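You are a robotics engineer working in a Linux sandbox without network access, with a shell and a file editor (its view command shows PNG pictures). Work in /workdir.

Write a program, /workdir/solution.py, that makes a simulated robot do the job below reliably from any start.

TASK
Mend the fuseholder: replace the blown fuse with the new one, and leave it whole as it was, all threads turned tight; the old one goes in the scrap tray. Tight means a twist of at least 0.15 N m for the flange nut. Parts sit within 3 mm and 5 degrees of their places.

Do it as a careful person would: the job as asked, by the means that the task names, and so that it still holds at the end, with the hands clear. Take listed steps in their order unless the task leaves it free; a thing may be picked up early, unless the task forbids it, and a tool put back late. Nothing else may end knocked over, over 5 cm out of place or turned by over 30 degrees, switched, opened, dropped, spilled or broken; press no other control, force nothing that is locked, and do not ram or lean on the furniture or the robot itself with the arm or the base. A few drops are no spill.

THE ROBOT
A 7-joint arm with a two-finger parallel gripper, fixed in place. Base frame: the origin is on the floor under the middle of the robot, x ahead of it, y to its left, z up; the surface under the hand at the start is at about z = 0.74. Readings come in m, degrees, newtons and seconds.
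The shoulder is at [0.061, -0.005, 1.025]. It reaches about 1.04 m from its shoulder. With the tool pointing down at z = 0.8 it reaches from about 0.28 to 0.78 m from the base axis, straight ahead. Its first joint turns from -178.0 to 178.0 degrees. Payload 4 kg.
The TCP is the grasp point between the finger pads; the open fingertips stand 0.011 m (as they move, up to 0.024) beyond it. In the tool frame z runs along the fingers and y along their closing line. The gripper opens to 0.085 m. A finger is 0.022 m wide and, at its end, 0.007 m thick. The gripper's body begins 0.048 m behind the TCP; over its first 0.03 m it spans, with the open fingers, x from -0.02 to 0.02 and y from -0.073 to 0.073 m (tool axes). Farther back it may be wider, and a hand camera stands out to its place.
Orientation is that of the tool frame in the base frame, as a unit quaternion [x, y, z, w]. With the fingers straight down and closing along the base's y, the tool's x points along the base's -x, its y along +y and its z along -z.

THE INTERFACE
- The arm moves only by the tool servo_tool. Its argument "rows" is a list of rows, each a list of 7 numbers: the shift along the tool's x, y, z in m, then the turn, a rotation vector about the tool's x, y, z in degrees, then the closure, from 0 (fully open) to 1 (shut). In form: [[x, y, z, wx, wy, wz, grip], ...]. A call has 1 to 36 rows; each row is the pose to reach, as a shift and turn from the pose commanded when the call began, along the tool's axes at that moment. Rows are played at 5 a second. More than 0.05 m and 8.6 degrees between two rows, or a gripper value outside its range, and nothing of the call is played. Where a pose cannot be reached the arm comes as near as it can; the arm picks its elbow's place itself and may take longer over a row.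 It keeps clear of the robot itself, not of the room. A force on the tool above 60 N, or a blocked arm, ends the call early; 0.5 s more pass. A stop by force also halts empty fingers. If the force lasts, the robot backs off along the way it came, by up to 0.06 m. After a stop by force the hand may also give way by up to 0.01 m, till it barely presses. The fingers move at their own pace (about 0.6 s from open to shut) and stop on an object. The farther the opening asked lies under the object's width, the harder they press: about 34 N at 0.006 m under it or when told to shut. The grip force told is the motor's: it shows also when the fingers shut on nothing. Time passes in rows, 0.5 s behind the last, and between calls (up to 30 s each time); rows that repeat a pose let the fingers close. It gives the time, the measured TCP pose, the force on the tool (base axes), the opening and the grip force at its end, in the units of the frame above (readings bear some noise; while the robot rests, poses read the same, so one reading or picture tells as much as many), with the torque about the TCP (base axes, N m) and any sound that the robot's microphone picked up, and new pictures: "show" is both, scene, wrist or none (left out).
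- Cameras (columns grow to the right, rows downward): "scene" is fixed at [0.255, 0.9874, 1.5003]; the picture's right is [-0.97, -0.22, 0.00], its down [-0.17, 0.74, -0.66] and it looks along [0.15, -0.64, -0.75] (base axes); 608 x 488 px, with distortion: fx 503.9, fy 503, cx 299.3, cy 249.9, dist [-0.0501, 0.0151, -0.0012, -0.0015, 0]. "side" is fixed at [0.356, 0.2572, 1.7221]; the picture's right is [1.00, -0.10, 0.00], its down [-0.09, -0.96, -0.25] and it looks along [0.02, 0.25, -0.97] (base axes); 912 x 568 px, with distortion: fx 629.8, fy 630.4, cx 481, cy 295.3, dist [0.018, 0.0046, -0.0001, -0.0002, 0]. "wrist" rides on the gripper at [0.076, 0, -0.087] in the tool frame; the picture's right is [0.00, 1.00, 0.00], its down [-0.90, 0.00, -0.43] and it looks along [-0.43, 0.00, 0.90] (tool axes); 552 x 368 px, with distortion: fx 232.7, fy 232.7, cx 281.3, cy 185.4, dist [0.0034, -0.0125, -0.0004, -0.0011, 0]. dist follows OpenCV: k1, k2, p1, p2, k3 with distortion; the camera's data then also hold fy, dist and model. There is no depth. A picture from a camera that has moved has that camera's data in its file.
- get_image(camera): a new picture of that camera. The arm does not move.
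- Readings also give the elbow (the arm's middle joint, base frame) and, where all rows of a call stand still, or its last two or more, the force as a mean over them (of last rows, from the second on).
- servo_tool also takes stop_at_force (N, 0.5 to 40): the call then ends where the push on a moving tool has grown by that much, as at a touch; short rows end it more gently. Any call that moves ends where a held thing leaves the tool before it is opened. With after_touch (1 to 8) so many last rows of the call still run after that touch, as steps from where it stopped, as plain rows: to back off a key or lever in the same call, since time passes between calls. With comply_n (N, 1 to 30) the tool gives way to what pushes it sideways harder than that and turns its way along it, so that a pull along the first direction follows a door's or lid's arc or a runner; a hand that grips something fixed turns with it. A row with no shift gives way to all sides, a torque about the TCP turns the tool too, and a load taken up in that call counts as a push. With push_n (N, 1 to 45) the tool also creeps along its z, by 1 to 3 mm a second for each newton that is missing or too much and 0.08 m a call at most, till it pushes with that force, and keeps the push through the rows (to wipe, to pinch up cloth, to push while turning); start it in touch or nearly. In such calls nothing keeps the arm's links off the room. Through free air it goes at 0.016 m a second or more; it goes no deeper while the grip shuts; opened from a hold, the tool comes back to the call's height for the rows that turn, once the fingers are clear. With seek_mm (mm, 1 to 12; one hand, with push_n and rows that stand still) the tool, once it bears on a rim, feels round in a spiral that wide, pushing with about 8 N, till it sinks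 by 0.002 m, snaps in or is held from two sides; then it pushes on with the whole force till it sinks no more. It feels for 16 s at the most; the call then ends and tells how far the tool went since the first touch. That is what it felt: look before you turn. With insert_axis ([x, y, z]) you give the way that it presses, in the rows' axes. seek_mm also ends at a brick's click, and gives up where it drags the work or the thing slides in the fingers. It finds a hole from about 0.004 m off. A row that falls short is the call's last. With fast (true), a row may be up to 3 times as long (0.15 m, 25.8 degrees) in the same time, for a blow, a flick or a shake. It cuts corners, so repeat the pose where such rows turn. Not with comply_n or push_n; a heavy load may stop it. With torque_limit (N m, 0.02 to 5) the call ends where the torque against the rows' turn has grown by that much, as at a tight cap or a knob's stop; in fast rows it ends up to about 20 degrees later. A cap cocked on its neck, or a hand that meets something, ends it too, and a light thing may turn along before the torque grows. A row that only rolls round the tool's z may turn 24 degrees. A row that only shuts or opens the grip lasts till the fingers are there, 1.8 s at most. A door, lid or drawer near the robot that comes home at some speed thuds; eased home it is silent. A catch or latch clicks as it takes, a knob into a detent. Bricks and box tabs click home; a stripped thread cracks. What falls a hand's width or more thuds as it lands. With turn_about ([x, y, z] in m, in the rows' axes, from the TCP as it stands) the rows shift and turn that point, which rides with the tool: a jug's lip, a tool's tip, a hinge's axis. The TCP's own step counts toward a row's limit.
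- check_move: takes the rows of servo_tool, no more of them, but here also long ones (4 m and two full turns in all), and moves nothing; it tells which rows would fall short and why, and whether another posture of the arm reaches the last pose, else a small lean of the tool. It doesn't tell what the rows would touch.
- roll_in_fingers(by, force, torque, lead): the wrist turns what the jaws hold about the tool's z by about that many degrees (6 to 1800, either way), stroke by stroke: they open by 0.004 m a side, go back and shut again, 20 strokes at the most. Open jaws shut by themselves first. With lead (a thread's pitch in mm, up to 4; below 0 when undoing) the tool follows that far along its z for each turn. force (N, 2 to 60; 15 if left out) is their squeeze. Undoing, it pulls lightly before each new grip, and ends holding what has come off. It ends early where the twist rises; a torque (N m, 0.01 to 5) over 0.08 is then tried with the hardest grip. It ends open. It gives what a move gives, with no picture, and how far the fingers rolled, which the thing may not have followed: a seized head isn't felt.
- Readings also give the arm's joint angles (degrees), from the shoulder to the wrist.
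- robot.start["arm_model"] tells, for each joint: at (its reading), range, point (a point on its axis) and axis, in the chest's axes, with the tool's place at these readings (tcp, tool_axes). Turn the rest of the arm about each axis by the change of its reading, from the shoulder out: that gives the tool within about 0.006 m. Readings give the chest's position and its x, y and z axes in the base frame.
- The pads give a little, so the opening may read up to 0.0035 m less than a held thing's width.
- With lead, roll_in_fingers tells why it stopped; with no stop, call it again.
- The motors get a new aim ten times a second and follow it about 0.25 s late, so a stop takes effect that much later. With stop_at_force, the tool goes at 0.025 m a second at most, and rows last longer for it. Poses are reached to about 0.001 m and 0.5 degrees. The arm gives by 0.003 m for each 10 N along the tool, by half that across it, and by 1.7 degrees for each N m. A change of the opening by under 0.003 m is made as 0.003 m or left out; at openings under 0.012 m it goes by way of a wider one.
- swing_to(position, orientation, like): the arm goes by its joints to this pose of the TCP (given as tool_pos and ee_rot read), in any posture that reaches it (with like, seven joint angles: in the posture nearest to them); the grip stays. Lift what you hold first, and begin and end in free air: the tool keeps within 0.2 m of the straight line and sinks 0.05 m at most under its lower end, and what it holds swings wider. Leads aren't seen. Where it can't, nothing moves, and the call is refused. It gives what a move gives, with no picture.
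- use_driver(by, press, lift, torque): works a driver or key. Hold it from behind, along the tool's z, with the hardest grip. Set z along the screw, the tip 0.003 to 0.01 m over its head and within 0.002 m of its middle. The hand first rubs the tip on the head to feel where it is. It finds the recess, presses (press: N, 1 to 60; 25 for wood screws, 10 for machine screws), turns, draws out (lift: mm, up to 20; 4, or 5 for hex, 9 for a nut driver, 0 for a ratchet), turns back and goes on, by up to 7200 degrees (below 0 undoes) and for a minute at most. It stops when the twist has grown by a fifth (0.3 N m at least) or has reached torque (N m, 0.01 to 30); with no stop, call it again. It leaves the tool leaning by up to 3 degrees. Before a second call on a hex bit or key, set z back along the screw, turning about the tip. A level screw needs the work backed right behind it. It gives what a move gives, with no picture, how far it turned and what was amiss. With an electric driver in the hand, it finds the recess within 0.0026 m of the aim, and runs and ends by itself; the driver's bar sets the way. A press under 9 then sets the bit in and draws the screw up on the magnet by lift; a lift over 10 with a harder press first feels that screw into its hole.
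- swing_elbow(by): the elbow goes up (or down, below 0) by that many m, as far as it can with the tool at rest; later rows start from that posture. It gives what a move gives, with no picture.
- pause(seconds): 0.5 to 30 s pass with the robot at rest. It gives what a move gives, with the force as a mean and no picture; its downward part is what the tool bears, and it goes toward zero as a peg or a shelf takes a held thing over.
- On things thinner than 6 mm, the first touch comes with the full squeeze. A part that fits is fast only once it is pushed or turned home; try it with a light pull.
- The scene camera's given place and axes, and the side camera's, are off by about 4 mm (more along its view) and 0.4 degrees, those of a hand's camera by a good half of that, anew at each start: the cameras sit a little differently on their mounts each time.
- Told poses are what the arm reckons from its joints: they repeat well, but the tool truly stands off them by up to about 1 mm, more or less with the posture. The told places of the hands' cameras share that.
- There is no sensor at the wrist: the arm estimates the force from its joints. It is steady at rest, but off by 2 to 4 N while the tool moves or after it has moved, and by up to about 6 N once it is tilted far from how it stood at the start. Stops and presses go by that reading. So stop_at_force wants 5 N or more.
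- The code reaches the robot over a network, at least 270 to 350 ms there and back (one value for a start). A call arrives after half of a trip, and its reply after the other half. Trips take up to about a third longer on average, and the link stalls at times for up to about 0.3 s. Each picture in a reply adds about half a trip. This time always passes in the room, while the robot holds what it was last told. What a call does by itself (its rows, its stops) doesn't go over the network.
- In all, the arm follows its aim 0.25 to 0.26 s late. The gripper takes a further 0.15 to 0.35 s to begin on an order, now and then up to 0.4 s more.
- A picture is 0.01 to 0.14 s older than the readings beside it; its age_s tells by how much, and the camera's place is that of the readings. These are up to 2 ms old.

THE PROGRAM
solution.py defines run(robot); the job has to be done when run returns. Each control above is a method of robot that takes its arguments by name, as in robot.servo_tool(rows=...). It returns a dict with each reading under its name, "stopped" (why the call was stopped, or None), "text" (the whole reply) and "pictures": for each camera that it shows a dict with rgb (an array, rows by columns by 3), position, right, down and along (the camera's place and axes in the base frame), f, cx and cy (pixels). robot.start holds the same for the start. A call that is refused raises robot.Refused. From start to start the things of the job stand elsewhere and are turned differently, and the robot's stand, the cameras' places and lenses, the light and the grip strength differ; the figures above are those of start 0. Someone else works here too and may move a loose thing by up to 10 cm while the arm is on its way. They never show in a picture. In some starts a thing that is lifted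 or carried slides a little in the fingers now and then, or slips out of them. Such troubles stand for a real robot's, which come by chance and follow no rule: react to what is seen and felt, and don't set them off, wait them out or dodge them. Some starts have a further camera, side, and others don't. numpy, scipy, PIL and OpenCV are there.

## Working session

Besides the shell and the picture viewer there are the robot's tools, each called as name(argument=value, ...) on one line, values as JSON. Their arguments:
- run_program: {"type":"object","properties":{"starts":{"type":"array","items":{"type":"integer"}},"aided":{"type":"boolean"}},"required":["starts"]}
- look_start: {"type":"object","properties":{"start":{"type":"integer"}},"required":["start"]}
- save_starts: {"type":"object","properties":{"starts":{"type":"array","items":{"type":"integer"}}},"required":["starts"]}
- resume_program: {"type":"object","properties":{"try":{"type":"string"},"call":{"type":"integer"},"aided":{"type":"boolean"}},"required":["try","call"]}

Start 0 reads:
clock: 0.0
tool_pos: [0.4835, 0.2484, 1.033]
ee_rot: [0.0, 1.0, 0.0, 0.001]
contact_force: [0.0, 0.0, 0.0]
moment: [0.0, 0.0, 0.0]
opening: 0.0853
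grip_force: 0.0
joint angles: [16.2, 27.7, -23.4, 75.0, 10.8, 79.5, 140.9]
elbow: [0.247, 0.0479, 1.3989]
chest position: [-0.0001, 0.0002, 1.0247]
chest axes: [[1.0, -0.0002, 0.0], [0.0002, 1.0, 0.0], [0.0, 0.0, 1.0]]
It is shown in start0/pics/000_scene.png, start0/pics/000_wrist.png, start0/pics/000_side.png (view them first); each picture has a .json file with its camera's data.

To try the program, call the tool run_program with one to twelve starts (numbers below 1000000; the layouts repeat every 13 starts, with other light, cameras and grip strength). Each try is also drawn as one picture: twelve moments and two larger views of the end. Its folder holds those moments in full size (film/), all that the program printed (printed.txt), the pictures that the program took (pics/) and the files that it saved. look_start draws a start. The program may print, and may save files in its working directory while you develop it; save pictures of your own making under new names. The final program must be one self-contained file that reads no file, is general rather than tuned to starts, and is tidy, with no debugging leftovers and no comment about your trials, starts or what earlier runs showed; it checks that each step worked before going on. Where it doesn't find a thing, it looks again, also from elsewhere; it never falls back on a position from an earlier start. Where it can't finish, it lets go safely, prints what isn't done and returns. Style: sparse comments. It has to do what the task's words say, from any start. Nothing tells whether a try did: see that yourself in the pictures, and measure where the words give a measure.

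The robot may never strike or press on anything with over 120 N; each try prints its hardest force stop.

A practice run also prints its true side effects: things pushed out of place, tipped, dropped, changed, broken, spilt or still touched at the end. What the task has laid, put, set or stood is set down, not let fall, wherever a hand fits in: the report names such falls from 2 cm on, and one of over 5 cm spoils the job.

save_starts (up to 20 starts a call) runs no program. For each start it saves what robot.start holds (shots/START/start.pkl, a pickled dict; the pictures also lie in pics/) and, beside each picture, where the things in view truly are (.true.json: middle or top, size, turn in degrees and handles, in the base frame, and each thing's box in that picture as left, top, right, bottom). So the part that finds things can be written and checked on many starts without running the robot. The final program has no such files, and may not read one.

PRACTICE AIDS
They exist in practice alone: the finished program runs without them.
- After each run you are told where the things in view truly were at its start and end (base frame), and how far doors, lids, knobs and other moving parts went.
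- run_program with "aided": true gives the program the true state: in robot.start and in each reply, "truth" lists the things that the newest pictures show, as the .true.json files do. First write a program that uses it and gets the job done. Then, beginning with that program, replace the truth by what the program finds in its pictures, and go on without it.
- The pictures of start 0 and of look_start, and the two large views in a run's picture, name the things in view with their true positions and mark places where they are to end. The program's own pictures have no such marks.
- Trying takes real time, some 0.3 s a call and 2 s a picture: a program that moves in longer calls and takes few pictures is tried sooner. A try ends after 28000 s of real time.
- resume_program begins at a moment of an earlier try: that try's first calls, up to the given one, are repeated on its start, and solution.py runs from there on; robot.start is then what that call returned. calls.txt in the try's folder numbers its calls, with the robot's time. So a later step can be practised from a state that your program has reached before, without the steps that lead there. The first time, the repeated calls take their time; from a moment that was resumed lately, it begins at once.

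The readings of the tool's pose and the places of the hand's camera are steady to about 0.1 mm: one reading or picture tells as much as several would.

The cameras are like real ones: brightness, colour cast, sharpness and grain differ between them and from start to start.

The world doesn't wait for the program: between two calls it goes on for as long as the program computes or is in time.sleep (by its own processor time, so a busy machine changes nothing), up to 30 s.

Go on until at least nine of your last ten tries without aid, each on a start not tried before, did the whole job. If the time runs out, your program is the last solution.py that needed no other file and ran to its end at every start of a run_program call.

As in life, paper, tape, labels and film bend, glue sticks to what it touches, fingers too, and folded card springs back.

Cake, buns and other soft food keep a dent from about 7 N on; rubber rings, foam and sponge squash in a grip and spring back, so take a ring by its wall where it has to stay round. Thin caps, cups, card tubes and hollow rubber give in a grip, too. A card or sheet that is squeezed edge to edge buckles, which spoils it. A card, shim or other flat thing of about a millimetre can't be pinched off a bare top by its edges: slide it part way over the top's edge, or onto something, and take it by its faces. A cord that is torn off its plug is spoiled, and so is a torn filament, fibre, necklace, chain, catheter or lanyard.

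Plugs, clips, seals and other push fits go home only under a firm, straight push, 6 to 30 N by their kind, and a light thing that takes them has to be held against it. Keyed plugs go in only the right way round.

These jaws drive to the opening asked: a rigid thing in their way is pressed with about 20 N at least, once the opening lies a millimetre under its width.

```bash
cd /workdir; ls -laR . | head -50; cat start0/pics/*.json; nproc; free -g; python3 -c "import sys,cv2,numpy,scipy;print(sys.version,cv2.__version__,numpy.__version__,scipy.__version__)"
```

```text
.:
total 16
drwxr-xr-x  4 agent agent 4096 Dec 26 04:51 .
drwxr-xr-x 22 root  root  4096 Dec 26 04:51 ..
drwxr-xr-x  2 agent agent 4096 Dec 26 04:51 pics
drwxr-xr-x  3 agent agent 4096 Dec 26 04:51 start0

./pics:
total 8
drwxr-xr-x 2 agent agent 4096 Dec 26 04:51 .
drwxr-xr-x 4 agent agent 4096 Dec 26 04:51 ..

./start0:
total 12
drwxr-xr-x 3 agent agent 4096 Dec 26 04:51 .
drwxr-xr-x 4 agent agent 4096 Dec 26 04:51 ..
drwxr-xr-x 2 agent agent 4096 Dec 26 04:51 pics

./start0/pics:
total 1400
drwxr-xr-x 2 agent agent   4096 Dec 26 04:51 .
drwxr-xr-x 3 agent agent   4096 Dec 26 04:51 ..
-rw-r--r-- 1 agent agent    278 Jan  1  1970 000_scene.json
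-rw-r--r-- 1 agent agent 430868 Jan  1  1970 000_scene.png
-rw-r--r-- 1 agent agent    275 Jan  1  1970 000_side.json
-rw-r--r-- 1 agent agent 711909 Jan  1  1970 000_side.png
-rw-r--r-- 1 agent agent    277 Jan  1  1970 000_wrist.json
-rw-r--r-- 1 agent agent 263152 Jan  1  1970 000_wrist.png
{"position": [0.255, 0.9874, 1.5003], "right": [-0.9747, -0.2237, 0.0], "down": [-0.1689, 0.7357, -0.6559], "along": [0.1467, -0.6393, -0.7548], "f": 503.9, "cx": 299.3, "cy": 249.9, "fy": 503.0, "dist": [-0.0501, 0.0151, -0.0012, -0.0015, 0], "model": "radial", "age_s": 0.072}{"position": [0.356, 0.2572, 1.7221], "right": [0.9954, -0.0963, 0.0], "down": [-0.0932, -0.9628, -0.2538], "along": [0.0244, 0.2526, -0.9673], "f": 629.8, "cx": 481.0, "cy": 295.3, "fy": 630.4, "dist": [0.018, 0.0046, -0.0001, -0.0002, 0], "model": "radial", "age_s": 0.076}{"position": [0.4082, 0.2473, 1.1199], "right": [0.0004, 1.0, -0.0002], "down": [0.9031, -0.0003, 0.4294], "along": [0.4294, -0.0003, -0.9031], "f": 232.7, "cx": 281.3, "cy": 185.4, "fy": 232.7, "dist": [0.0034, -0.0125, -0.0004, -0.0011, 0], "model": "radial", "age_s": 0.066}2
               total        used        free      shared  buff/cache   available
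Mem:               3           0           3           0           0           3
Swap:              0           0           0
3.13.15 (main, Aug  5 2026, 12:25:43) [GCC 15.3.0] 4.12.0 2.3.5 1.16.1
```

View /workdir/start0/pics/000_scene.png

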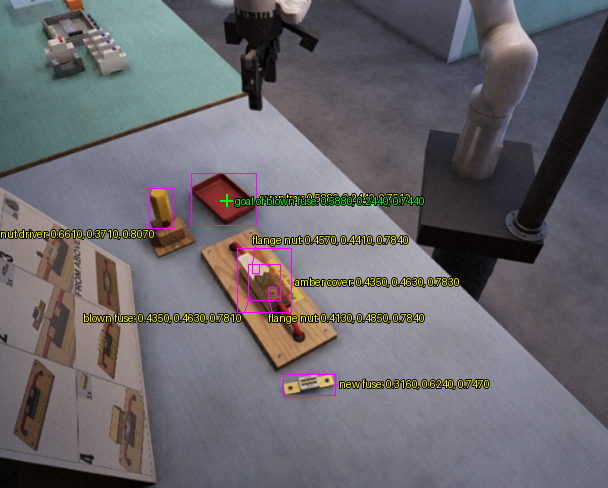

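View /workdir/start0/pics/000_wrist.png

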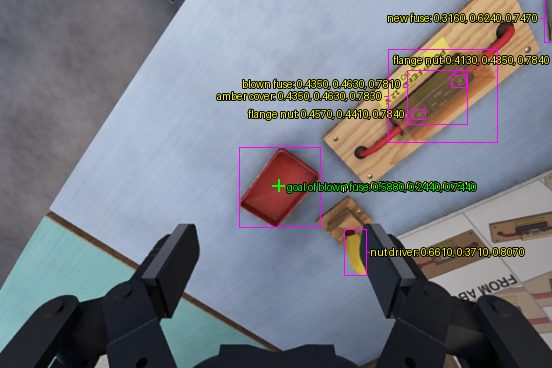

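View /workdir/start0/pics/000_side.png

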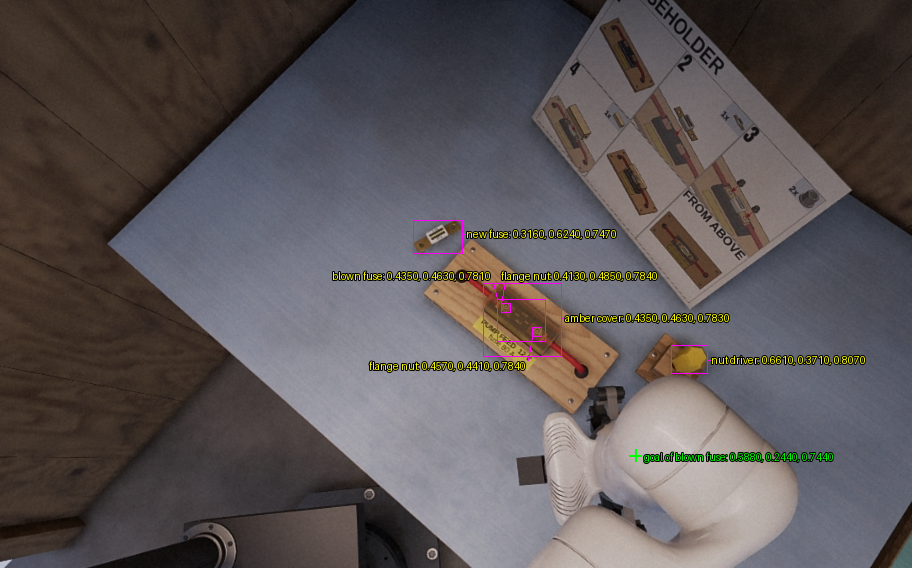

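save_starts(starts=[0,1,2,3,4,5,6,7,8,9,10,11,12])

```text
shots/0: start.pkl, pics/000_scene.true.json, pics/000_wrist.true.json, pics/000_side.true.json
shots/1: start.pkl, pics/000_scene.true.json, pics/000_wrist.true.json, pics/000_side.true.json
shots/2: start.pkl, pics/000_scene.true.json, pics/000_wrist.true.json, pics/000_side.true.json
shots/3: start.pkl, pics/000_scene.true.json, pics/000_wrist.true.json, pics/000_side.true.json
shots/4: start.pkl, pics/000_scene.true.json, pics/000_wrist.true.json, pics/000_side.true.json
shots/5: start.pkl, pics/000_scene.true.json, pics/000_wrist.true.json, pics/000_side.true.json
shots/6: start.pkl, pics/000_scene.true.json, pics/000_wrist.true.json, pics/000_side.true.json
shots/7: start.pkl, pics/000_scene.true.json, pics/000_wrist.true.json, pics/000_side.true.json
shots/8: start.pkl, pics/000_scene.true.json, pics/000_wrist.true.json, pics/000_side.true.json
shots/9: start.pkl, pics/000_scene.true.json, pics/000_wrist.true.json, pics/000_side.true.json
shots/10: start.pkl, pics/000_scene.true.json, pics/000_wrist.true.json, pics/000_side.true.json
shots/11: start.pkl, pics/000_scene.true.json, pics/000_wrist.true.json, pics/000_side.true.json
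shots/12: start.pkl, pics/000_scene.true.json, pics/000_wrist.true.json, pics/000_side.true.json
```

```bash
cd /workdir; ls shots/0 shots/0/pics shots/1/pics; cat shots/0/pics/000_scene.true.json; echo; python3 -c "
import pickle
d=pickle.load(open('shots/0/start.pkl','rb'))
for k,v in d.items():
    if k=='pictures':
        for c,p in v.items(): print(c,{a:(b if a!='rgb' else b.shape) for a,b in p.items()})
    else: print(k,':',v)
"
```

```text
shots/0:
pics
start.pkl

shots/0/pics:
000_scene.json
000_scene.png
000_scene.true.json
000_side.json
000_side.png
000_side.true.json
000_wrist.json
000_wrist.png
000_wrist.true.json

shots/1/pics:
000_scene.json
000_scene.png
000_scene.true.json
000_side.json
000_side.png
000_side.true.json
000_wrist.json
000_wrist.png
000_wrist.true.json
{"time_s": 0.0, "things": [{"name": "new fuse", "centre": [0.316, 0.624, 0.747], "size": [0.082, 0.022, 0.014], "yaw": -154.0, "tilt": 0, "foot_top_z": [0.74, 0.754], "box": [283, 374, 335, 395]}, {"name": "flange nut", "centre": [0.413, 0.485, 0.784], "size": [0.014, 0.014, 0.01], "yaw": -45.0, "tilt": 0, "foot_top_z": [0.778, 0.789], "box": [268, 287, 276, 297]}, {"name": "flange nut", "centre": [0.457, 0.441, 0.784], "size": [0.014, 0.014, 0.01], "yaw": -45.0, "tilt": 0, "foot_top_z": [0.778, 0.789], "box": [252, 264, 259, 273]}, {"name": "amber cover", "centre": [0.435, 0.463, 0.783], "size": [0.117, 0.043, 0.036], "yaw": -45.0, "tilt": 0, "foot_top_z": [0.765, 0.801], "box": [237, 248, 291, 312]}, {"name": "blown fuse", "centre": [0.435, 0.463, 0.781], "size": [0.082, 0.022, 0.014], "yaw": -45.0, "tilt": 0, "foot_top_z": [0.774, 0.788], "box": [248, 264, 280, 300]}, {"name": "scrap tray", "top": [0.588, 0.244, 0.744], "size": [0.12, 0.076], "yaw": -36.0}, {"name": "nut driver", "centre":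 [0.661, 0.371, 0.807], "size": [0.029, 0.034, 0.118], "yaw": -45.0, "tilt": 0, "foot_top_z": [0.748, 0.866], "box": [149, 188, 172, 228]}, {"name": "scrap tray", "centre": [0.588, 0.244, 0.751], "size": [0.13, 0.085, 0.022], "yaw": -36.0, "tilt": 0, "foot_top_z": [0.74, 0.762], "box": [191, 173, 256, 225]}]}
stopped : None
text : clock: 0.0
tool_pos: [0.4835, 0.2484, 1.033]
ee_rot: [0.0, 1.0, 0.0, 0.001]
contact_force: [0.0, 0.0, 0.0]
moment: [0.0, 0.0, 0.0]
opening: 0.0853
grip_force: 0.0
joint angles: [16.2, 27.7, -23.4, 75.0, 10.8, 79.5, 140.9]
elbow: [0.247, 0.0479, 1.3989]
chest position: [-0.0001, 0.0002, 1.0247]
chest axes: [[1.0, -0.0002, 0.0], [0.0002, 1.0, 0.0], [0.0, 0.0, 1.0]]
clock : 0.0
tool_pos : [0.4835, 0.2484, 1.033]
ee_rot : [0.0, 1.0, 0.0, 0.001]
contact_force : [0.0, 0.0, 0.0]
moment : [0.0, 0.0, 0.0]
opening : 0.0853
grip_force : 0.0
joint angles : [16.2, 27.7, -23.4, 75.0, 10.8, 79.5, 140.9]
elbow : [0.247, 0.0479, 1.3989]
chest position : [-0.0001, 0.0002, 1.0247]
chest axes : [[1.0, -0.0002, 0.0], [0.0002, 1.0, 0.0], [0.0, 0.0, 1.0]]
scene {'position': array([0.255 , 0.9874, 1.5003]), 'right': array([-0.9747, -0.2237,  0.    ]), 'down': array([-0.1689,  0.7357, -0.6559]), 'along': array([ 0.1467, -0.6393, -0.7548]), 'f': 503.9, 'cx': 299.3, 'cy': 249.9, 'fy': 503.0, 'dist': array([-0.0501,  0.0151, -0.0012, -0.0015,  0.    ]), 'model': 'radial', 'age_s': 0.072, 'rgb': (488, 608, 3)}
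wrist {'position': array([0.4082, 0.2473, 1.1199]), 'right': array([ 4.e-04,  1.e+00, -2.e-04]), 'down': array([ 9.031e-01, -3.000e-04,  4.294e-01]), 'along': array([ 4.294e-01, -3.000e-04, -9.031e-01]), 'f': 232.7, 'cx': 281.3, 'cy': 185.4, 'fy': 232.7, 'dist': array([ 0.0034, -0.0125, -0.0004, -0.0011,  0.    ]), 'model': 'radial', 'age_s': 0.066, 'rgb': (368, 552, 3)}
side {'position': array([0.356 , 0.2572, 1.7221]), 'right': array([ 0.9954, -0.0963,  0.    ]), 'down': array([-0.0932, -0.9628, -0.2538]), 'along': array([ 0.0244,  0.2526, -0.9673]), 'f': 629.8, 'cx': 481.0, 'cy': 295.3, 'fy': 630.4, 'dist': array([ 0.018 ,  0.0046, -0.0001, -0.0002,  0.    ]), 'model': 'radial', 'age_s': 0.076, 'rgb': (568, 912, 3)}
arm_model : {'at': [16.15, 27.68, -23.39, 74.98, 10.84, 79.45, 140.88], 'range': [[-175.0, 175.0], [-126.0, 126.0], [-175.0, 175.0], [2.0, 145.0], [-175.0, 175.0], [-117.0, 117.0], [-175.0, 175.0]], 'point': [[0.06, 0.0, -0.1284], [0.0615, -0.0052, 0.0], [0.1571, 0.0159, 0.1863], [0.2472, 0.0481, 0.3738], [0.4025, 0.1824, 0.337], [0.4832, 0.2482, 0.3177], [0.4832, 0.2483, 0.1502]], 'axis': [[0.0, 0.0, 1.0], [-0.2782, 0.9605, 0.0], [-0.4462, -0.1292, -0.8856], [-0.593, 0.7838, 0.1844], [-0.763, -0.6202, 0.1822], [-0.6308, 0.7759, -0.0006], [-0.001, -0.0001, 1.0]], 'slides': [False, False, False, False, False, False, False], 'tcp': [0.4834, 0.2483, 0.0082], 'tool_axes': [[-1.0, 0.0002, -0.001], [0.0002, 1.0, 0.0001], [0.001, 0.0001, -1.0]]}
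```

```bash
cd /workdir; python3 -c "
import pickle,json,glob
for s in range(13):
    d=pickle.load(open(f'shots/{s}/start.pkl','rb'))
    print('==',s,d['tool_pos'],d['ee_rot'],d['joint angles'],d['chest position'],list(d['pictures']))
    for c,p in d['pictures'].items(): print('   ',c,p['position'],p['along'],p['f'],p['rgb'].shape)
    seen={}
    for f in glob.glob(f'shots/{s}/pics/*.true.json'):
        for t in json.load(open(f))['things']:
            k=(t['name'],tuple(t.get('centre',t.get('top'))))
            seen.setdefault(k,[t,[]])[1].append(f.split('_')[-1][:-10])
    for k in sorted(seen):
        t,c=seen[k]; print('     ',k,t['size'],t['yaw'],t.get('foot_top_z'),c)
"
python3 -c "
from PIL import Image
for cam in ['scene','wrist','side']:
    ims=[Image.open(f'/workdir/shots/{s}/pics/000_{cam}.png').convert('RGB').resize((500,380)) for s in range(12)]
    W=Image.new('RGB',(2000,1140))
    for i,m in enumerate(ims): W.paste(m,(i%4*500,i//4*380))
    W.save(f'/tmp/all_{cam}.png')
"
```

```text
== 0 [0.4835, 0.2484, 1.033] [0.0, 1.0, 0.0, 0.001] [16.2, 27.7, -23.4, 75.0, 10.8, 79.5, 140.9] [-0.0001, 0.0002, 1.0247] ['scene', 'wrist', 'side']
    scene [0.255  0.9874 1.5003] [ 0.1467 -0.6393 -0.7548] 503.9 (488, 608, 3)
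    wrist [0.4082 0.2473 1.1199] [ 4.294e-01 -3.000e-04 -9.031e-01] 232.7 (368, 552, 3)
    side [0.356  0.2572 1.7221] [ 0.0244  0.2526 -0.9673] 629.8 (568, 912, 3)
      ('amber cover', (0.435, 0.463, 0.783)) [0.117, 0.043, 0.036] -45.0 [0.765, 0.801] ['wrist', 'side', 'scene']
      ('blown fuse', (0.435, 0.463, 0.781)) [0.082, 0.022, 0.014] -45.0 [0.774, 0.788] ['wrist', 'side', 'scene']
      ('flange nut', (0.413, 0.485, 0.784)) [0.014, 0.014, 0.01] -45.0 [0.778, 0.789] ['wrist', 'side', 'scene']
      ('flange nut', (0.457, 0.441, 0.784)) [0.014, 0.014, 0.01] -45.0 [0.778, 0.789] ['wrist', 'side', 'scene']
      ('new fuse', (0.316, 0.624, 0.747)) [0.082, 0.022, 0.014] -154.0 [0.74, 0.754] ['wrist', 'side', 'scene']
      ('nut driver', (0.661, 0.371, 0.807)) [0.029, 0.034, 0.118] -45.0 [0.748, 0.866] ['wrist', 'side', 'scene']
      ('scrap tray', (0.588, 0.244, 0.744)) [0.12, 0.076] -36.0 None ['wrist', 'side', 'scene']
      ('scrap tray', (0.588, 0.244, 0.751)) [0.13, 0.085, 0.022] -36.0 [0.74, 0.762] ['wrist', 'side', 'scene']
== 1 [0.2825, 0.3515, 1.0217] [0.001, 1.0, 0.001, 0.0] [57.3, 16.1, -0.2, 92.0, 0.0, 71.8, 122.4] [-0.0001, 0.0, 1.0248] ['scene', 'wrist', 'side']
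    scene [ 0.4325 -0.3225  1.3301] [ 0.0176  0.8302 -0.5572] 567.3 (488, 608, 3)
    wrist [0.2058 0.3523 1.1092] [ 0.4299  0.0014 -0.9029] 232.7 (368, 552, 3)
    side [ 0.3857 -0.9776  1.6922] [ 0.0242  0.8578 -0.5133] 794.8 (568, 912, 3)
      ('amber cover', (0.541, 0.428, 0.783)) [0.117, 0.043, 0.036] -45.0 [0.765, 0.801] ['wrist', 'side', 'scene']
      ('blown fuse', (0.541, 0.428, 0.781)) [0.082, 0.022, 0.014] -45.0 [0.774, 0.788] ['wrist', 'side', 'scene']
      ('flange nut', (0.519, 0.449, 0.784)) [0.014, 0.014, 0.01] -45.0 [0.778, 0.789] ['wrist', 'side', 'scene']
      ('flange nut', (0.563, 0.406, 0.784)) [0.014, 0.014, 0.01] -45.0 [0.778, 0.789] ['wrist', 'side', 'scene']
      ('new fuse', (0.329, 0.654, 0.747)) [0.082, 0.022, 0.014] -35.0 [0.74, 0.754] ['wrist', 'side', 'scene']
      ('scrap tray', (0.67, 0.22, 0.744)) [0.12, 0.076] -29.0 None ['wrist', 'side', 'scene']
== 2 [0.439, 0.3202, 1.055] [0.0, 1.0, 0.0, 0.0] [38.5, 26.0, -2.6, 71.0, 1.1, 83.0, 139.0] [-0.0001, 0.0, 1.0247] ['scene', 'wrist', 'side']
    scene [ 0.9247 -0.142   1.4035] [-0.4167  0.6408 -0.6448] 522.0 (488, 608, 3)
    wrist [0.3618 0.3201 1.1421] [ 0.4306 -0.0013 -0.9025] 232.7 (368, 552, 3)
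    side [-0.1017  0.2754  1.4595] [ 0.7265  0.0896 -0.6813] 773.6 (568, 912, 3)
      ('amber cover', (0.576, 0.463, 0.783)) [0.117, 0.043, 0.036] -45.0 [0.765, 0.801] ['wrist', 'side', 'scene']
      ('blown fuse', (0.576, 0.463, 0.781)) [0.082, 0.022, 0.014] -45.0 [0.774, 0.788] ['wrist', 'side', 'scene']
      ('flange nut', (0.555, 0.485, 0.784)) [0.014, 0.014, 0.01] -45.0 [0.778, 0.789] ['wrist', 'side', 'scene']
      ('flange nut', (0.598, 0.441, 0.784)) [0.014, 0.014, 0.01] -45.0 [0.778, 0.789] ['wrist', 'side', 'scene']
      ('new fuse', (0.315, 0.581, 0.747)) [0.082, 0.022, 0.014] -103.0 [0.74, 0.754] ['wrist', 'side', 'scene']
      ('nut driver', (0.803, 0.371, 0.807)) [0.029, 0.034, 0.118] -45.0 [0.748, 0.866] ['wrist', 'side', 'scene']
      ('scrap tray', (0.685, 0.251, 0.744)) [0.12, 0.076] -35.0 None ['wrist', 'side', 'scene']
      ('scrap tray', (0.685, 0.251, 0.751)) [0.13, 0.085, 0.022] -35.0 [0.74, 0.762] ['wrist', 'side', 'scene']
== 3 [0.4843, 0.2477, 0.9983] [-0.001, 1.0, 0.0, 0.001] [16.6, 28.8, -22.0, 79.6, 11.0, 73.7, 140.8] [0.0, 0.0001, 1.0247] ['scene', 'wrist', 'side']
    scene [ 0.8967 -0.7152  1.5786] [-0.336   0.7616 -0.5542] 628.0 (488, 608, 3)
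    wrist [0.4084 0.2487 1.0851] [ 4.325e-01  1.000e-04 -9.016e-01] 232.7 (368, 552, 3)
    side [-0.0484  0.4541  1.5618] [ 0.5951 -0.2167 -0.7739] 794.8 (568, 912, 3)
      ('amber cover', (0.541, 0.357, 0.783)) [0.117, 0.043, 0.036] -45.0 [0.765, 0.801] ['wrist', 'side', 'scene']
      ('blown fuse', (0.541, 0.357, 0.781)) [0.082, 0.022, 0.014] -45.0 [0.774, 0.788] ['wrist', 'side', 'scene']
      ('flange nut', (0.519, 0.379, 0.784)) [0.014, 0.014, 0.01] -45.0 [0.778, 0.789] ['wrist', 'side', 'scene']
      ('flange nut', (0.563, 0.335, 0.784)) [0.014, 0.014, 0.01] -45.0 [0.778, 0.789] ['wrist', 'side', 'scene']
      ('new fuse', (0.295, 0.297, 0.747)) [0.082, 0.022, 0.014] 86.0 [0.74, 0.754] ['wrist', 'side', 'scene']
      ('nut driver', (0.767, 0.265, 0.807)) [0.029, 0.034, 0.118] -45.0 [0.748, 0.866] ['wrist', 'side', 'scene']
      ('scrap tray', (0.685, 0.186, 0.744)) [0.12, 0.076] -43.0 None ['wrist', 'side', 'scene']
      ('scrap tray', (0.685, 0.186, 0.751)) [0.13, 0.085, 0.022] -43.0 [0.74, 0.762] ['wrist', 'side', 'scene']
== 4 [0.0361, 0.3747, 1.0811] [0.0, 1.0, 0.0, 0.0] [93.1, 8.9, -0.4, 90.2, 0.1, 80.9, 86.4] [0.0, -0.0002, 1.0249] ['scene', 'wrist', 'side']
    scene [ 0.521  -0.2605  1.4825] [-0.1014  0.7442 -0.6602] 460.9 (488, 608, 3)
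    wrist [-0.0402  0.3744  1.1682] [ 4.314e-01 -3.000e-04 -9.022e-01] 232.7 (368, 552, 3)
    side [ 1.1384 -0.7747  1.7844] [-0.4057  0.732  -0.5474] 794.8 (568, 912, 3)
      ('amber cover', (0.541, 0.498, 0.783)) [0.117, 0.043, 0.036] -45.0 [0.765, 0.801] ['wrist', 'side', 'scene']
      ('blown fuse', (0.541, 0.498, 0.781)) [0.082, 0.022, 0.014] -45.0 [0.774, 0.788] ['wrist', 'side', 'scene']
      ('flange nut', (0.519, 0.52, 0.784)) [0.014, 0.014, 0.01] -45.0 [0.778, 0.789] ['wrist', 'side', 'scene']
      ('flange nut', (0.563, 0.477, 0.784)) [0.014, 0.014, 0.01] -45.0 [0.778, 0.789] ['wrist', 'side', 'scene']
      ('new fuse', (0.29, 0.69, 0.747)) [0.082, 0.022, 0.014] -165.0 [0.74, 0.754] ['wrist', 'side', 'scene']
      ('scrap tray', (0.592, 0.3, 0.744)) [0.12, 0.076] -11.0 None ['wrist', 'side', 'scene']
== 5 [0.4574, 0.0462, 1.0543] [0.0, 1.0, 0.0, 0.0] [-36.8, 23.8, -63.3, 88.8, 21.4, 80.7, 151.9] [-0.0001, -0.0, 1.0249] ['scene', 'wrist', 'side']
    scene [ 0.0848 -0.4499  1.3703] [ 0.5047  0.5981 -0.6226] 522.3 (488, 608, 3)
    wrist [0.3827 0.0453 1.1414] [ 0.4302 -0.0014 -0.9028] 232.7 (368, 552, 3)
    side [-0.322  -0.9411  1.765 ] [ 0.5602  0.6014 -0.5697] 794.8 (568, 912, 3)
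      ('amber cover', (0.585, 0.07, 0.783)) [0.117, 0.043, 0.036] -90.0 [0.765, 0.801] ['wrist', 'side', 'scene']
      ('blown fuse', (0.585, 0.07, 0.781)) [0.082, 0.022, 0.014] -90.0 [0.774, 0.788] ['wrist', 'side', 'scene']
      ('flange nut', (0.585, 0.039, 0.784)) [0.014, 0.014, 0.01] -90.0 [0.778, 0.789] ['wrist', 'side', 'scene']
      ('flange nut', (0.585, 0.1, 0.784)) [0.014, 0.014, 0.01] -90.0 [0.778, 0.789] ['wrist', 'side', 'scene']
      ('new fuse', (0.55, 0.341, 0.747)) [0.082, 0.022, 0.014] 136.0 [0.74, 0.754] ['wrist', 'side', 'scene']
      ('nut driver', (0.68, -0.155, 0.807)) [0.029, 0.034, 0.118] -90.0 [0.748, 0.866] ['wrist', 'side', 'scene']
      ('scrap tray', (0.458, -0.119, 0.744)) [0.12, 0.076] -65.0 None ['wrist', 'side', 'scene']
      ('scrap tray', (0.458, -0.119, 0.751)) [0.13, 0.085, 0.022] -65.0 [0.74, 0.762] ['wrist', 'side', 'scene']
== 6 [0.4191, -0.1492, 1.0855] [0.001, 1.0, 0.0, 0.0] [6.7, 11.4, 36.9, 88.4, -6.9, 82.5, -149.5] [0.0001, 0.0, 1.0249] ['scene', 'wrist', 'side']
    scene [ 0.0145 -0.7513  1.4144] [ 0.4237  0.6729 -0.6063] 583.7 (488, 608, 3)
    wrist [ 0.3438 -0.1483  1.1726] [ 0.4287 -0.001  -0.9035] 232.7 (368, 552, 3)
    side [-0.371  -1.334   1.7112] [ 0.4768  0.7191 -0.5056] 794.8 (568, 912, 3)
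      ('amber cover', (0.585, -0.13, 0.783)) [0.117, 0.043, 0.036] -90.0 [0.765, 0.801] ['wrist', 'side', 'scene']
      ('blown fuse', (0.585, -0.13, 0.781)) [0.082, 0.022, 0.014] -90.0 [0.774, 0.788] ['wrist', 'side', 'scene']
      ('flange nut', (0.585, -0.161, 0.784)) [0.014, 0.014, 0.01] -90.0 [0.778, 0.789] ['wrist', 'side', 'scene']
      ('flange nut', (0.585, -0.1, 0.784)) [0.014, 0.014, 0.01] -90.0 [0.778, 0.789] ['wrist', 'side', 'scene']
      ('leaflet', (0.755, -0.067, 0.873)) [0.42, 0.193, 0.265] -88.0 [0.74, 1.005] ['wrist', 'side', 'scene']
      ('new fuse', (0.375, -0.208, 0.747)) [0.082, 0.022, 0.014] -63.0 [0.74, 0.754] ['wrist', 'side', 'scene']
      ('nut driver', (0.68, -0.355, 0.807)) [0.029, 0.034, 0.118] -90.0 [0.748, 0.866] ['wrist', 'side', 'scene']
      ('scrap tray', (0.453, -0.367, 0.744)) [0.12, 0.076] -105.0 None ['wrist', 'side', 'scene']
      ('scrap tray', (0.453, -0.367, 0.751)) [0.13, 0.085, 0.022] -105.0 [0.74, 0.762] ['wrist', 'side', 'scene']
== 7 [0.1167, 0.4472, 1.0753] [0.0, 1.0, 0.0, 0.0] [82.6, 19.2, -0.1, 77.6, 0.1, 83.2, 97.3] [-0.0001, 0.0001, 1.025] ['scene', 'wrist', 'side']
    scene [ 1.0074 -0.37    1.6922] [-0.4165  0.614  -0.6705] 628.0 (488, 608, 3)
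    wrist [0.0418 0.4483 1.1623] [ 4.297e-01 -4.000e-04 -9.030e-01] 232.7 (368, 552, 3)
    side [ 0.7892 -0.9636  1.7399] [-0.1806  0.8234 -0.5379] 794.8 (568, 912, 3)
      ('amber cover', (0.47, 0.428, 0.783)) [0.117, 0.043, 0.036] -45.0 [0.765, 0.801] ['wrist', 'side', 'scene']
      ('blown fuse', (0.47, 0.428, 0.781)) [0.082, 0.022, 0.014] -45.0 [0.774, 0.788] ['wrist', 'side', 'scene']
      ('flange nut', (0.449, 0.449, 0.784)) [0.014, 0.014, 0.01] -45.0 [0.778, 0.789] ['wrist', 'side', 'scene']
      ('flange nut', (0.492, 0.406, 0.784)) [0.014, 0.014, 0.01] -45.0 [0.778, 0.789] ['wrist', 'side', 'scene']
      ('new fuse', (0.421, 0.626, 0.747)) [0.082, 0.022, 0.014] 4.0 [0.74, 0.754] ['wrist', 'side', 'scene']
      ('scrap tray', (0.607, 0.2, 0.744)) [0.12, 0.076] -40.0 None ['wrist', 'side', 'scene']
== 8 [0.4132, 0.1129, 0.9994] [-0.002, 1.0, -0.001, 0.0] [-21.6, 18.0, -50.8, 101.4, 15.0, 67.8, 146.7] [0.0001, -0.0, 1.0248] ['scene', 'wrist', 'side']
    scene [ 0.1102 -0.7105  1.7487] [ 0.3131  0.6183 -0.7209] 628.0 (488, 608, 3)
    wrist [0.337  0.1116 1.0866] [ 0.4309  0.002  -0.9023] 232.7 (368, 552, 3)
    side [-0.0567  0.5689  1.3469] [ 0.5889 -0.5687 -0.5742] 675.1 (568, 912, 3)
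      ('amber cover', (0.585, 0.07, 0.783)) [0.117, 0.043, 0.036] -90.0 [0.765, 0.801] ['wrist', 'side', 'scene']
      ('blown fuse', (0.585, 0.07, 0.781)) [0.082, 0.022, 0.014] -90.0 [0.774, 0.788] ['wrist', 'side', 'scene']
      ('flange nut', (0.585, 0.039, 0.784)) [0.014, 0.014, 0.01] -90.0 [0.778, 0.789] ['wrist', 'side', 'scene']
      ('flange nut', (0.585, 0.1, 0.784)) [0.014, 0.014, 0.01] -90.0 [0.778, 0.789] ['wrist', 'side', 'scene']
      ('leaflet', (0.792, 0.185, 0.873)) [0.42, 0.193, 0.265] -71.0 [0.74, 1.005] ['wrist', 'side', 'scene']
      ('new fuse', (0.371, 0.348, 0.747)) [0.082, 0.022, 0.014] -23.0 [0.74, 0.754] ['wrist', 'side', 'scene']
      ('nut driver', (0.68, -0.155, 0.807)) [0.029, 0.034, 0.118] -90.0 [0.748, 0.866] ['wrist', 'side', 'scene']
      ('scrap tray', (0.558, -0.17, 0.744)) [0.12, 0.076] -99.0 None ['wrist', 'side', 'scene']
      ('scrap tray', (0.558, -0.17, 0.751)) [0.13, 0.085, 0.022] -99.0 [0.74, 0.762] ['wrist', 'side', 'scene']
== 9 [0.4095, 0.3155, 0.9965] [-0.001, 1.0, 0.0, 0.0] [36.4, 24.8, -8.4, 84.4, 3.7, 71.1, 134.9] [0.0, -0.0002, 1.0249] ['scene', 'wrist', 'side']
    scene [ 0.8706 -0.1641  1.3321] [-0.4929  0.684  -0.5377] 563.2 (488, 608, 3)
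    wrist [0.3337 0.3145 1.0833] [ 4.307e-01  5.000e-04 -9.025e-01] 232.7 (368, 552, 3)
    side [-0.3108  0.4734  1.3321] [ 0.8273 -0.1262 -0.5474] 794.8 (568, 912, 3)
      ('amber cover', (0.4, 0.499, 0.783)) [0.117, 0.043, 0.036] -45.0 [0.765, 0.801] ['wrist', 'side', 'scene']
      ('blown fuse', (0.4, 0.499, 0.781)) [0.082, 0.022, 0.014] -45.0 [0.774, 0.788] ['wrist', 'side', 'scene']
      ('flange nut', (0.378, 0.52, 0.784)) [0.014, 0.014, 0.01] -45.0 [0.778, 0.789] ['wrist', 'side', 'scene']
      ('flange nut', (0.421, 0.477, 0.784)) [0.014, 0.014, 0.01] -45.0 [0.778, 0.789] ['wrist', 'side', 'scene']
      ('new fuse', (0.231, 0.511, 0.747)) [0.082, 0.022, 0.014] 32.0 [0.74, 0.754] ['wrist', 'side', 'scene']
      ('nut driver', (0.626, 0.407, 0.807)) [0.029, 0.034, 0.118] -45.0 [0.748, 0.866] ['wrist', 'side', 'scene']
      ('scrap tray', (0.538, 0.3, 0.744)) [0.12, 0.076] -22.0 None ['wrist', 'side', 'scene']
      ('scrap tray', (0.538, 0.3, 0.751)) [0.13, 0.085, 0.022] -22.0 [0.74, 0.762] ['wrist', 'side', 'scene']
== 10 [0.127, 0.354, 1.0933] [0.0, 1.0, 0.0, 0.0] [78.8, 6.6, -0.3, 90.7, 0.0, 82.7, 100.9] [-0.0, 0.0002, 1.0248] ['scene', 'wrist', 'side']
    scene [ 0.5438 -0.0952  1.5515] [-0.18    0.6011 -0.7787] 529.9 (488, 608, 3)
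    wrist [0.0526 0.354  1.1804] [ 0.431  -0.0014 -0.9024] 232.7 (368, 552, 3)
    side [1.0405 0.5674 1.5404] [-0.7009 -0.0361 -0.7123] 644.3 (568, 912, 3)
      ('amber cover', (0.506, 0.534, 0.783)) [0.117, 0.043, 0.036] -45.0 [0.765, 0.801] ['wrist', 'side', 'scene']
      ('blown fuse', (0.506, 0.534, 0.781)) [0.082, 0.022, 0.014] -45.0 [0.774, 0.788] ['wrist', 'side', 'scene']
      ('flange nut', (0.484, 0.555, 0.784)) [0.014, 0.014, 0.01] -45.0 [0.778, 0.789] ['wrist', 'side', 'scene']
      ('flange nut', (0.527, 0.512, 0.784)) [0.014, 0.014, 0.01] -45.0 [0.778, 0.789] ['wrist', 'side', 'scene']
      ('new fuse', (0.286, 0.652, 0.747)) [0.082, 0.022, 0.014] -158.0 [0.74, 0.754] ['wrist', 'side', 'scene']
      ('scrap tray', (0.664, 0.33, 0.744)) [0.12, 0.076] -33.0 None ['wrist', 'side', 'scene']
== 11 [0.453, 0.0796, 1.0977] [0.0, 1.0, 0.0, 0.0] [-32.7, 23.6, -66.8, 81.7, 21.6, 88.6, 147.2] [0.0001, 0.0, 1.0247] ['scene', 'wrist', 'side']
    scene [ 0.1561 -0.9326  1.6465] [ 0.2343  0.7258 -0.6467] 628.0 (488, 608, 3)
    wrist [0.3779 0.0785 1.1849] [ 4.294e-01 -4.000e-04 -9.031e-01] 232.7 (368, 552, 3)
    side [-0.0247  0.3566  1.4306] [ 0.6082 -0.4826 -0.6303] 794.8 (568, 912, 3)
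      ('amber cover', (0.585, -0.03, 0.783)) [0.117, 0.043, 0.036] -90.0 [0.765, 0.801] ['wrist', 'side', 'scene']
      ('blown fuse', (0.585, -0.03, 0.781)) [0.082, 0.022, 0.014] -90.0 [0.774, 0.788] ['wrist', 'side', 'scene']
      ('flange nut', (0.585, -0.061, 0.784)) [0.014, 0.014, 0.01] -90.0 [0.778, 0.789] ['wrist', 'side', 'scene']
      ('flange nut', (0.585, 0.0, 0.784)) [0.014, 0.014, 0.01] -90.0 [0.778, 0.789] ['wrist', 'side', 'scene']
      ('leaflet', (0.794, 0.098, 0.873)) [0.42, 0.193, 0.265] -70.0 [0.74, 1.005] ['wrist', 'side', 'scene']
      ('new fuse', (0.393, 0.008, 0.747)) [0.082, 0.022, 0.014] 77.0 [0.74, 0.754] ['wrist', 'side', 'scene']
      ('scrap tray', (0.489, -0.25, 0.744)) [0.12, 0.076] -84.0 None ['wrist', 'side', 'scene']
== 12 [0.2192, 0.4103, 1.0209] [0.0, 1.0, 0.0, 0.0] [67.7, 19.3, -1.3, 87.6, 0.5, 73.1, 111.0] [0.0001, -0.0001, 1.0249] ['scene', 'wrist', 'side']
    scene [ 0.5883 -0.4133  1.921 ] [-0.0763  0.5812 -0.8102] 628.0 (488, 608, 3)
    wrist [0.1424 0.4101 1.1079] [ 4.310e-01 -6.000e-04 -9.023e-01] 232.7 (368, 552, 3)
    side [1.0468 0.3576 1.639 ] [-0.5848  0.0016 -0.8112] 736.6 (568, 912, 3)
      ('amber cover', (0.612, 0.428, 0.783)) [0.117, 0.043, 0.036] -45.0 [0.765, 0.801] ['wrist', 'side', 'scene']
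      ('blown fuse', (0.612, 0.428, 0.781)) [0.082, 0.022, 0.014] -45.0 [0.774, 0.788] ['wrist', 'side', 'scene']
      ('flange nut', (0.59, 0.449, 0.784)) [0.014, 0.014, 0.01] -45.0 [0.778, 0.789] ['wrist', 'side', 'scene']
      ('flange nut', (0.633, 0.406, 0.784)) [0.014, 0.014, 0.01] -45.0 [0.778, 0.789] ['wrist', 'side', 'scene']
      ('new fuse', (0.46, 0.289, 0.747)) [0.082, 0.022, 0.014] -93.0 [0.74, 0.754] ['wrist', 'side', 'scene']
      ('scrap tray', (0.688, 0.163, 0.744)) [0.12, 0.076] -37.0 None ['wrist', 'side', 'scene']
```

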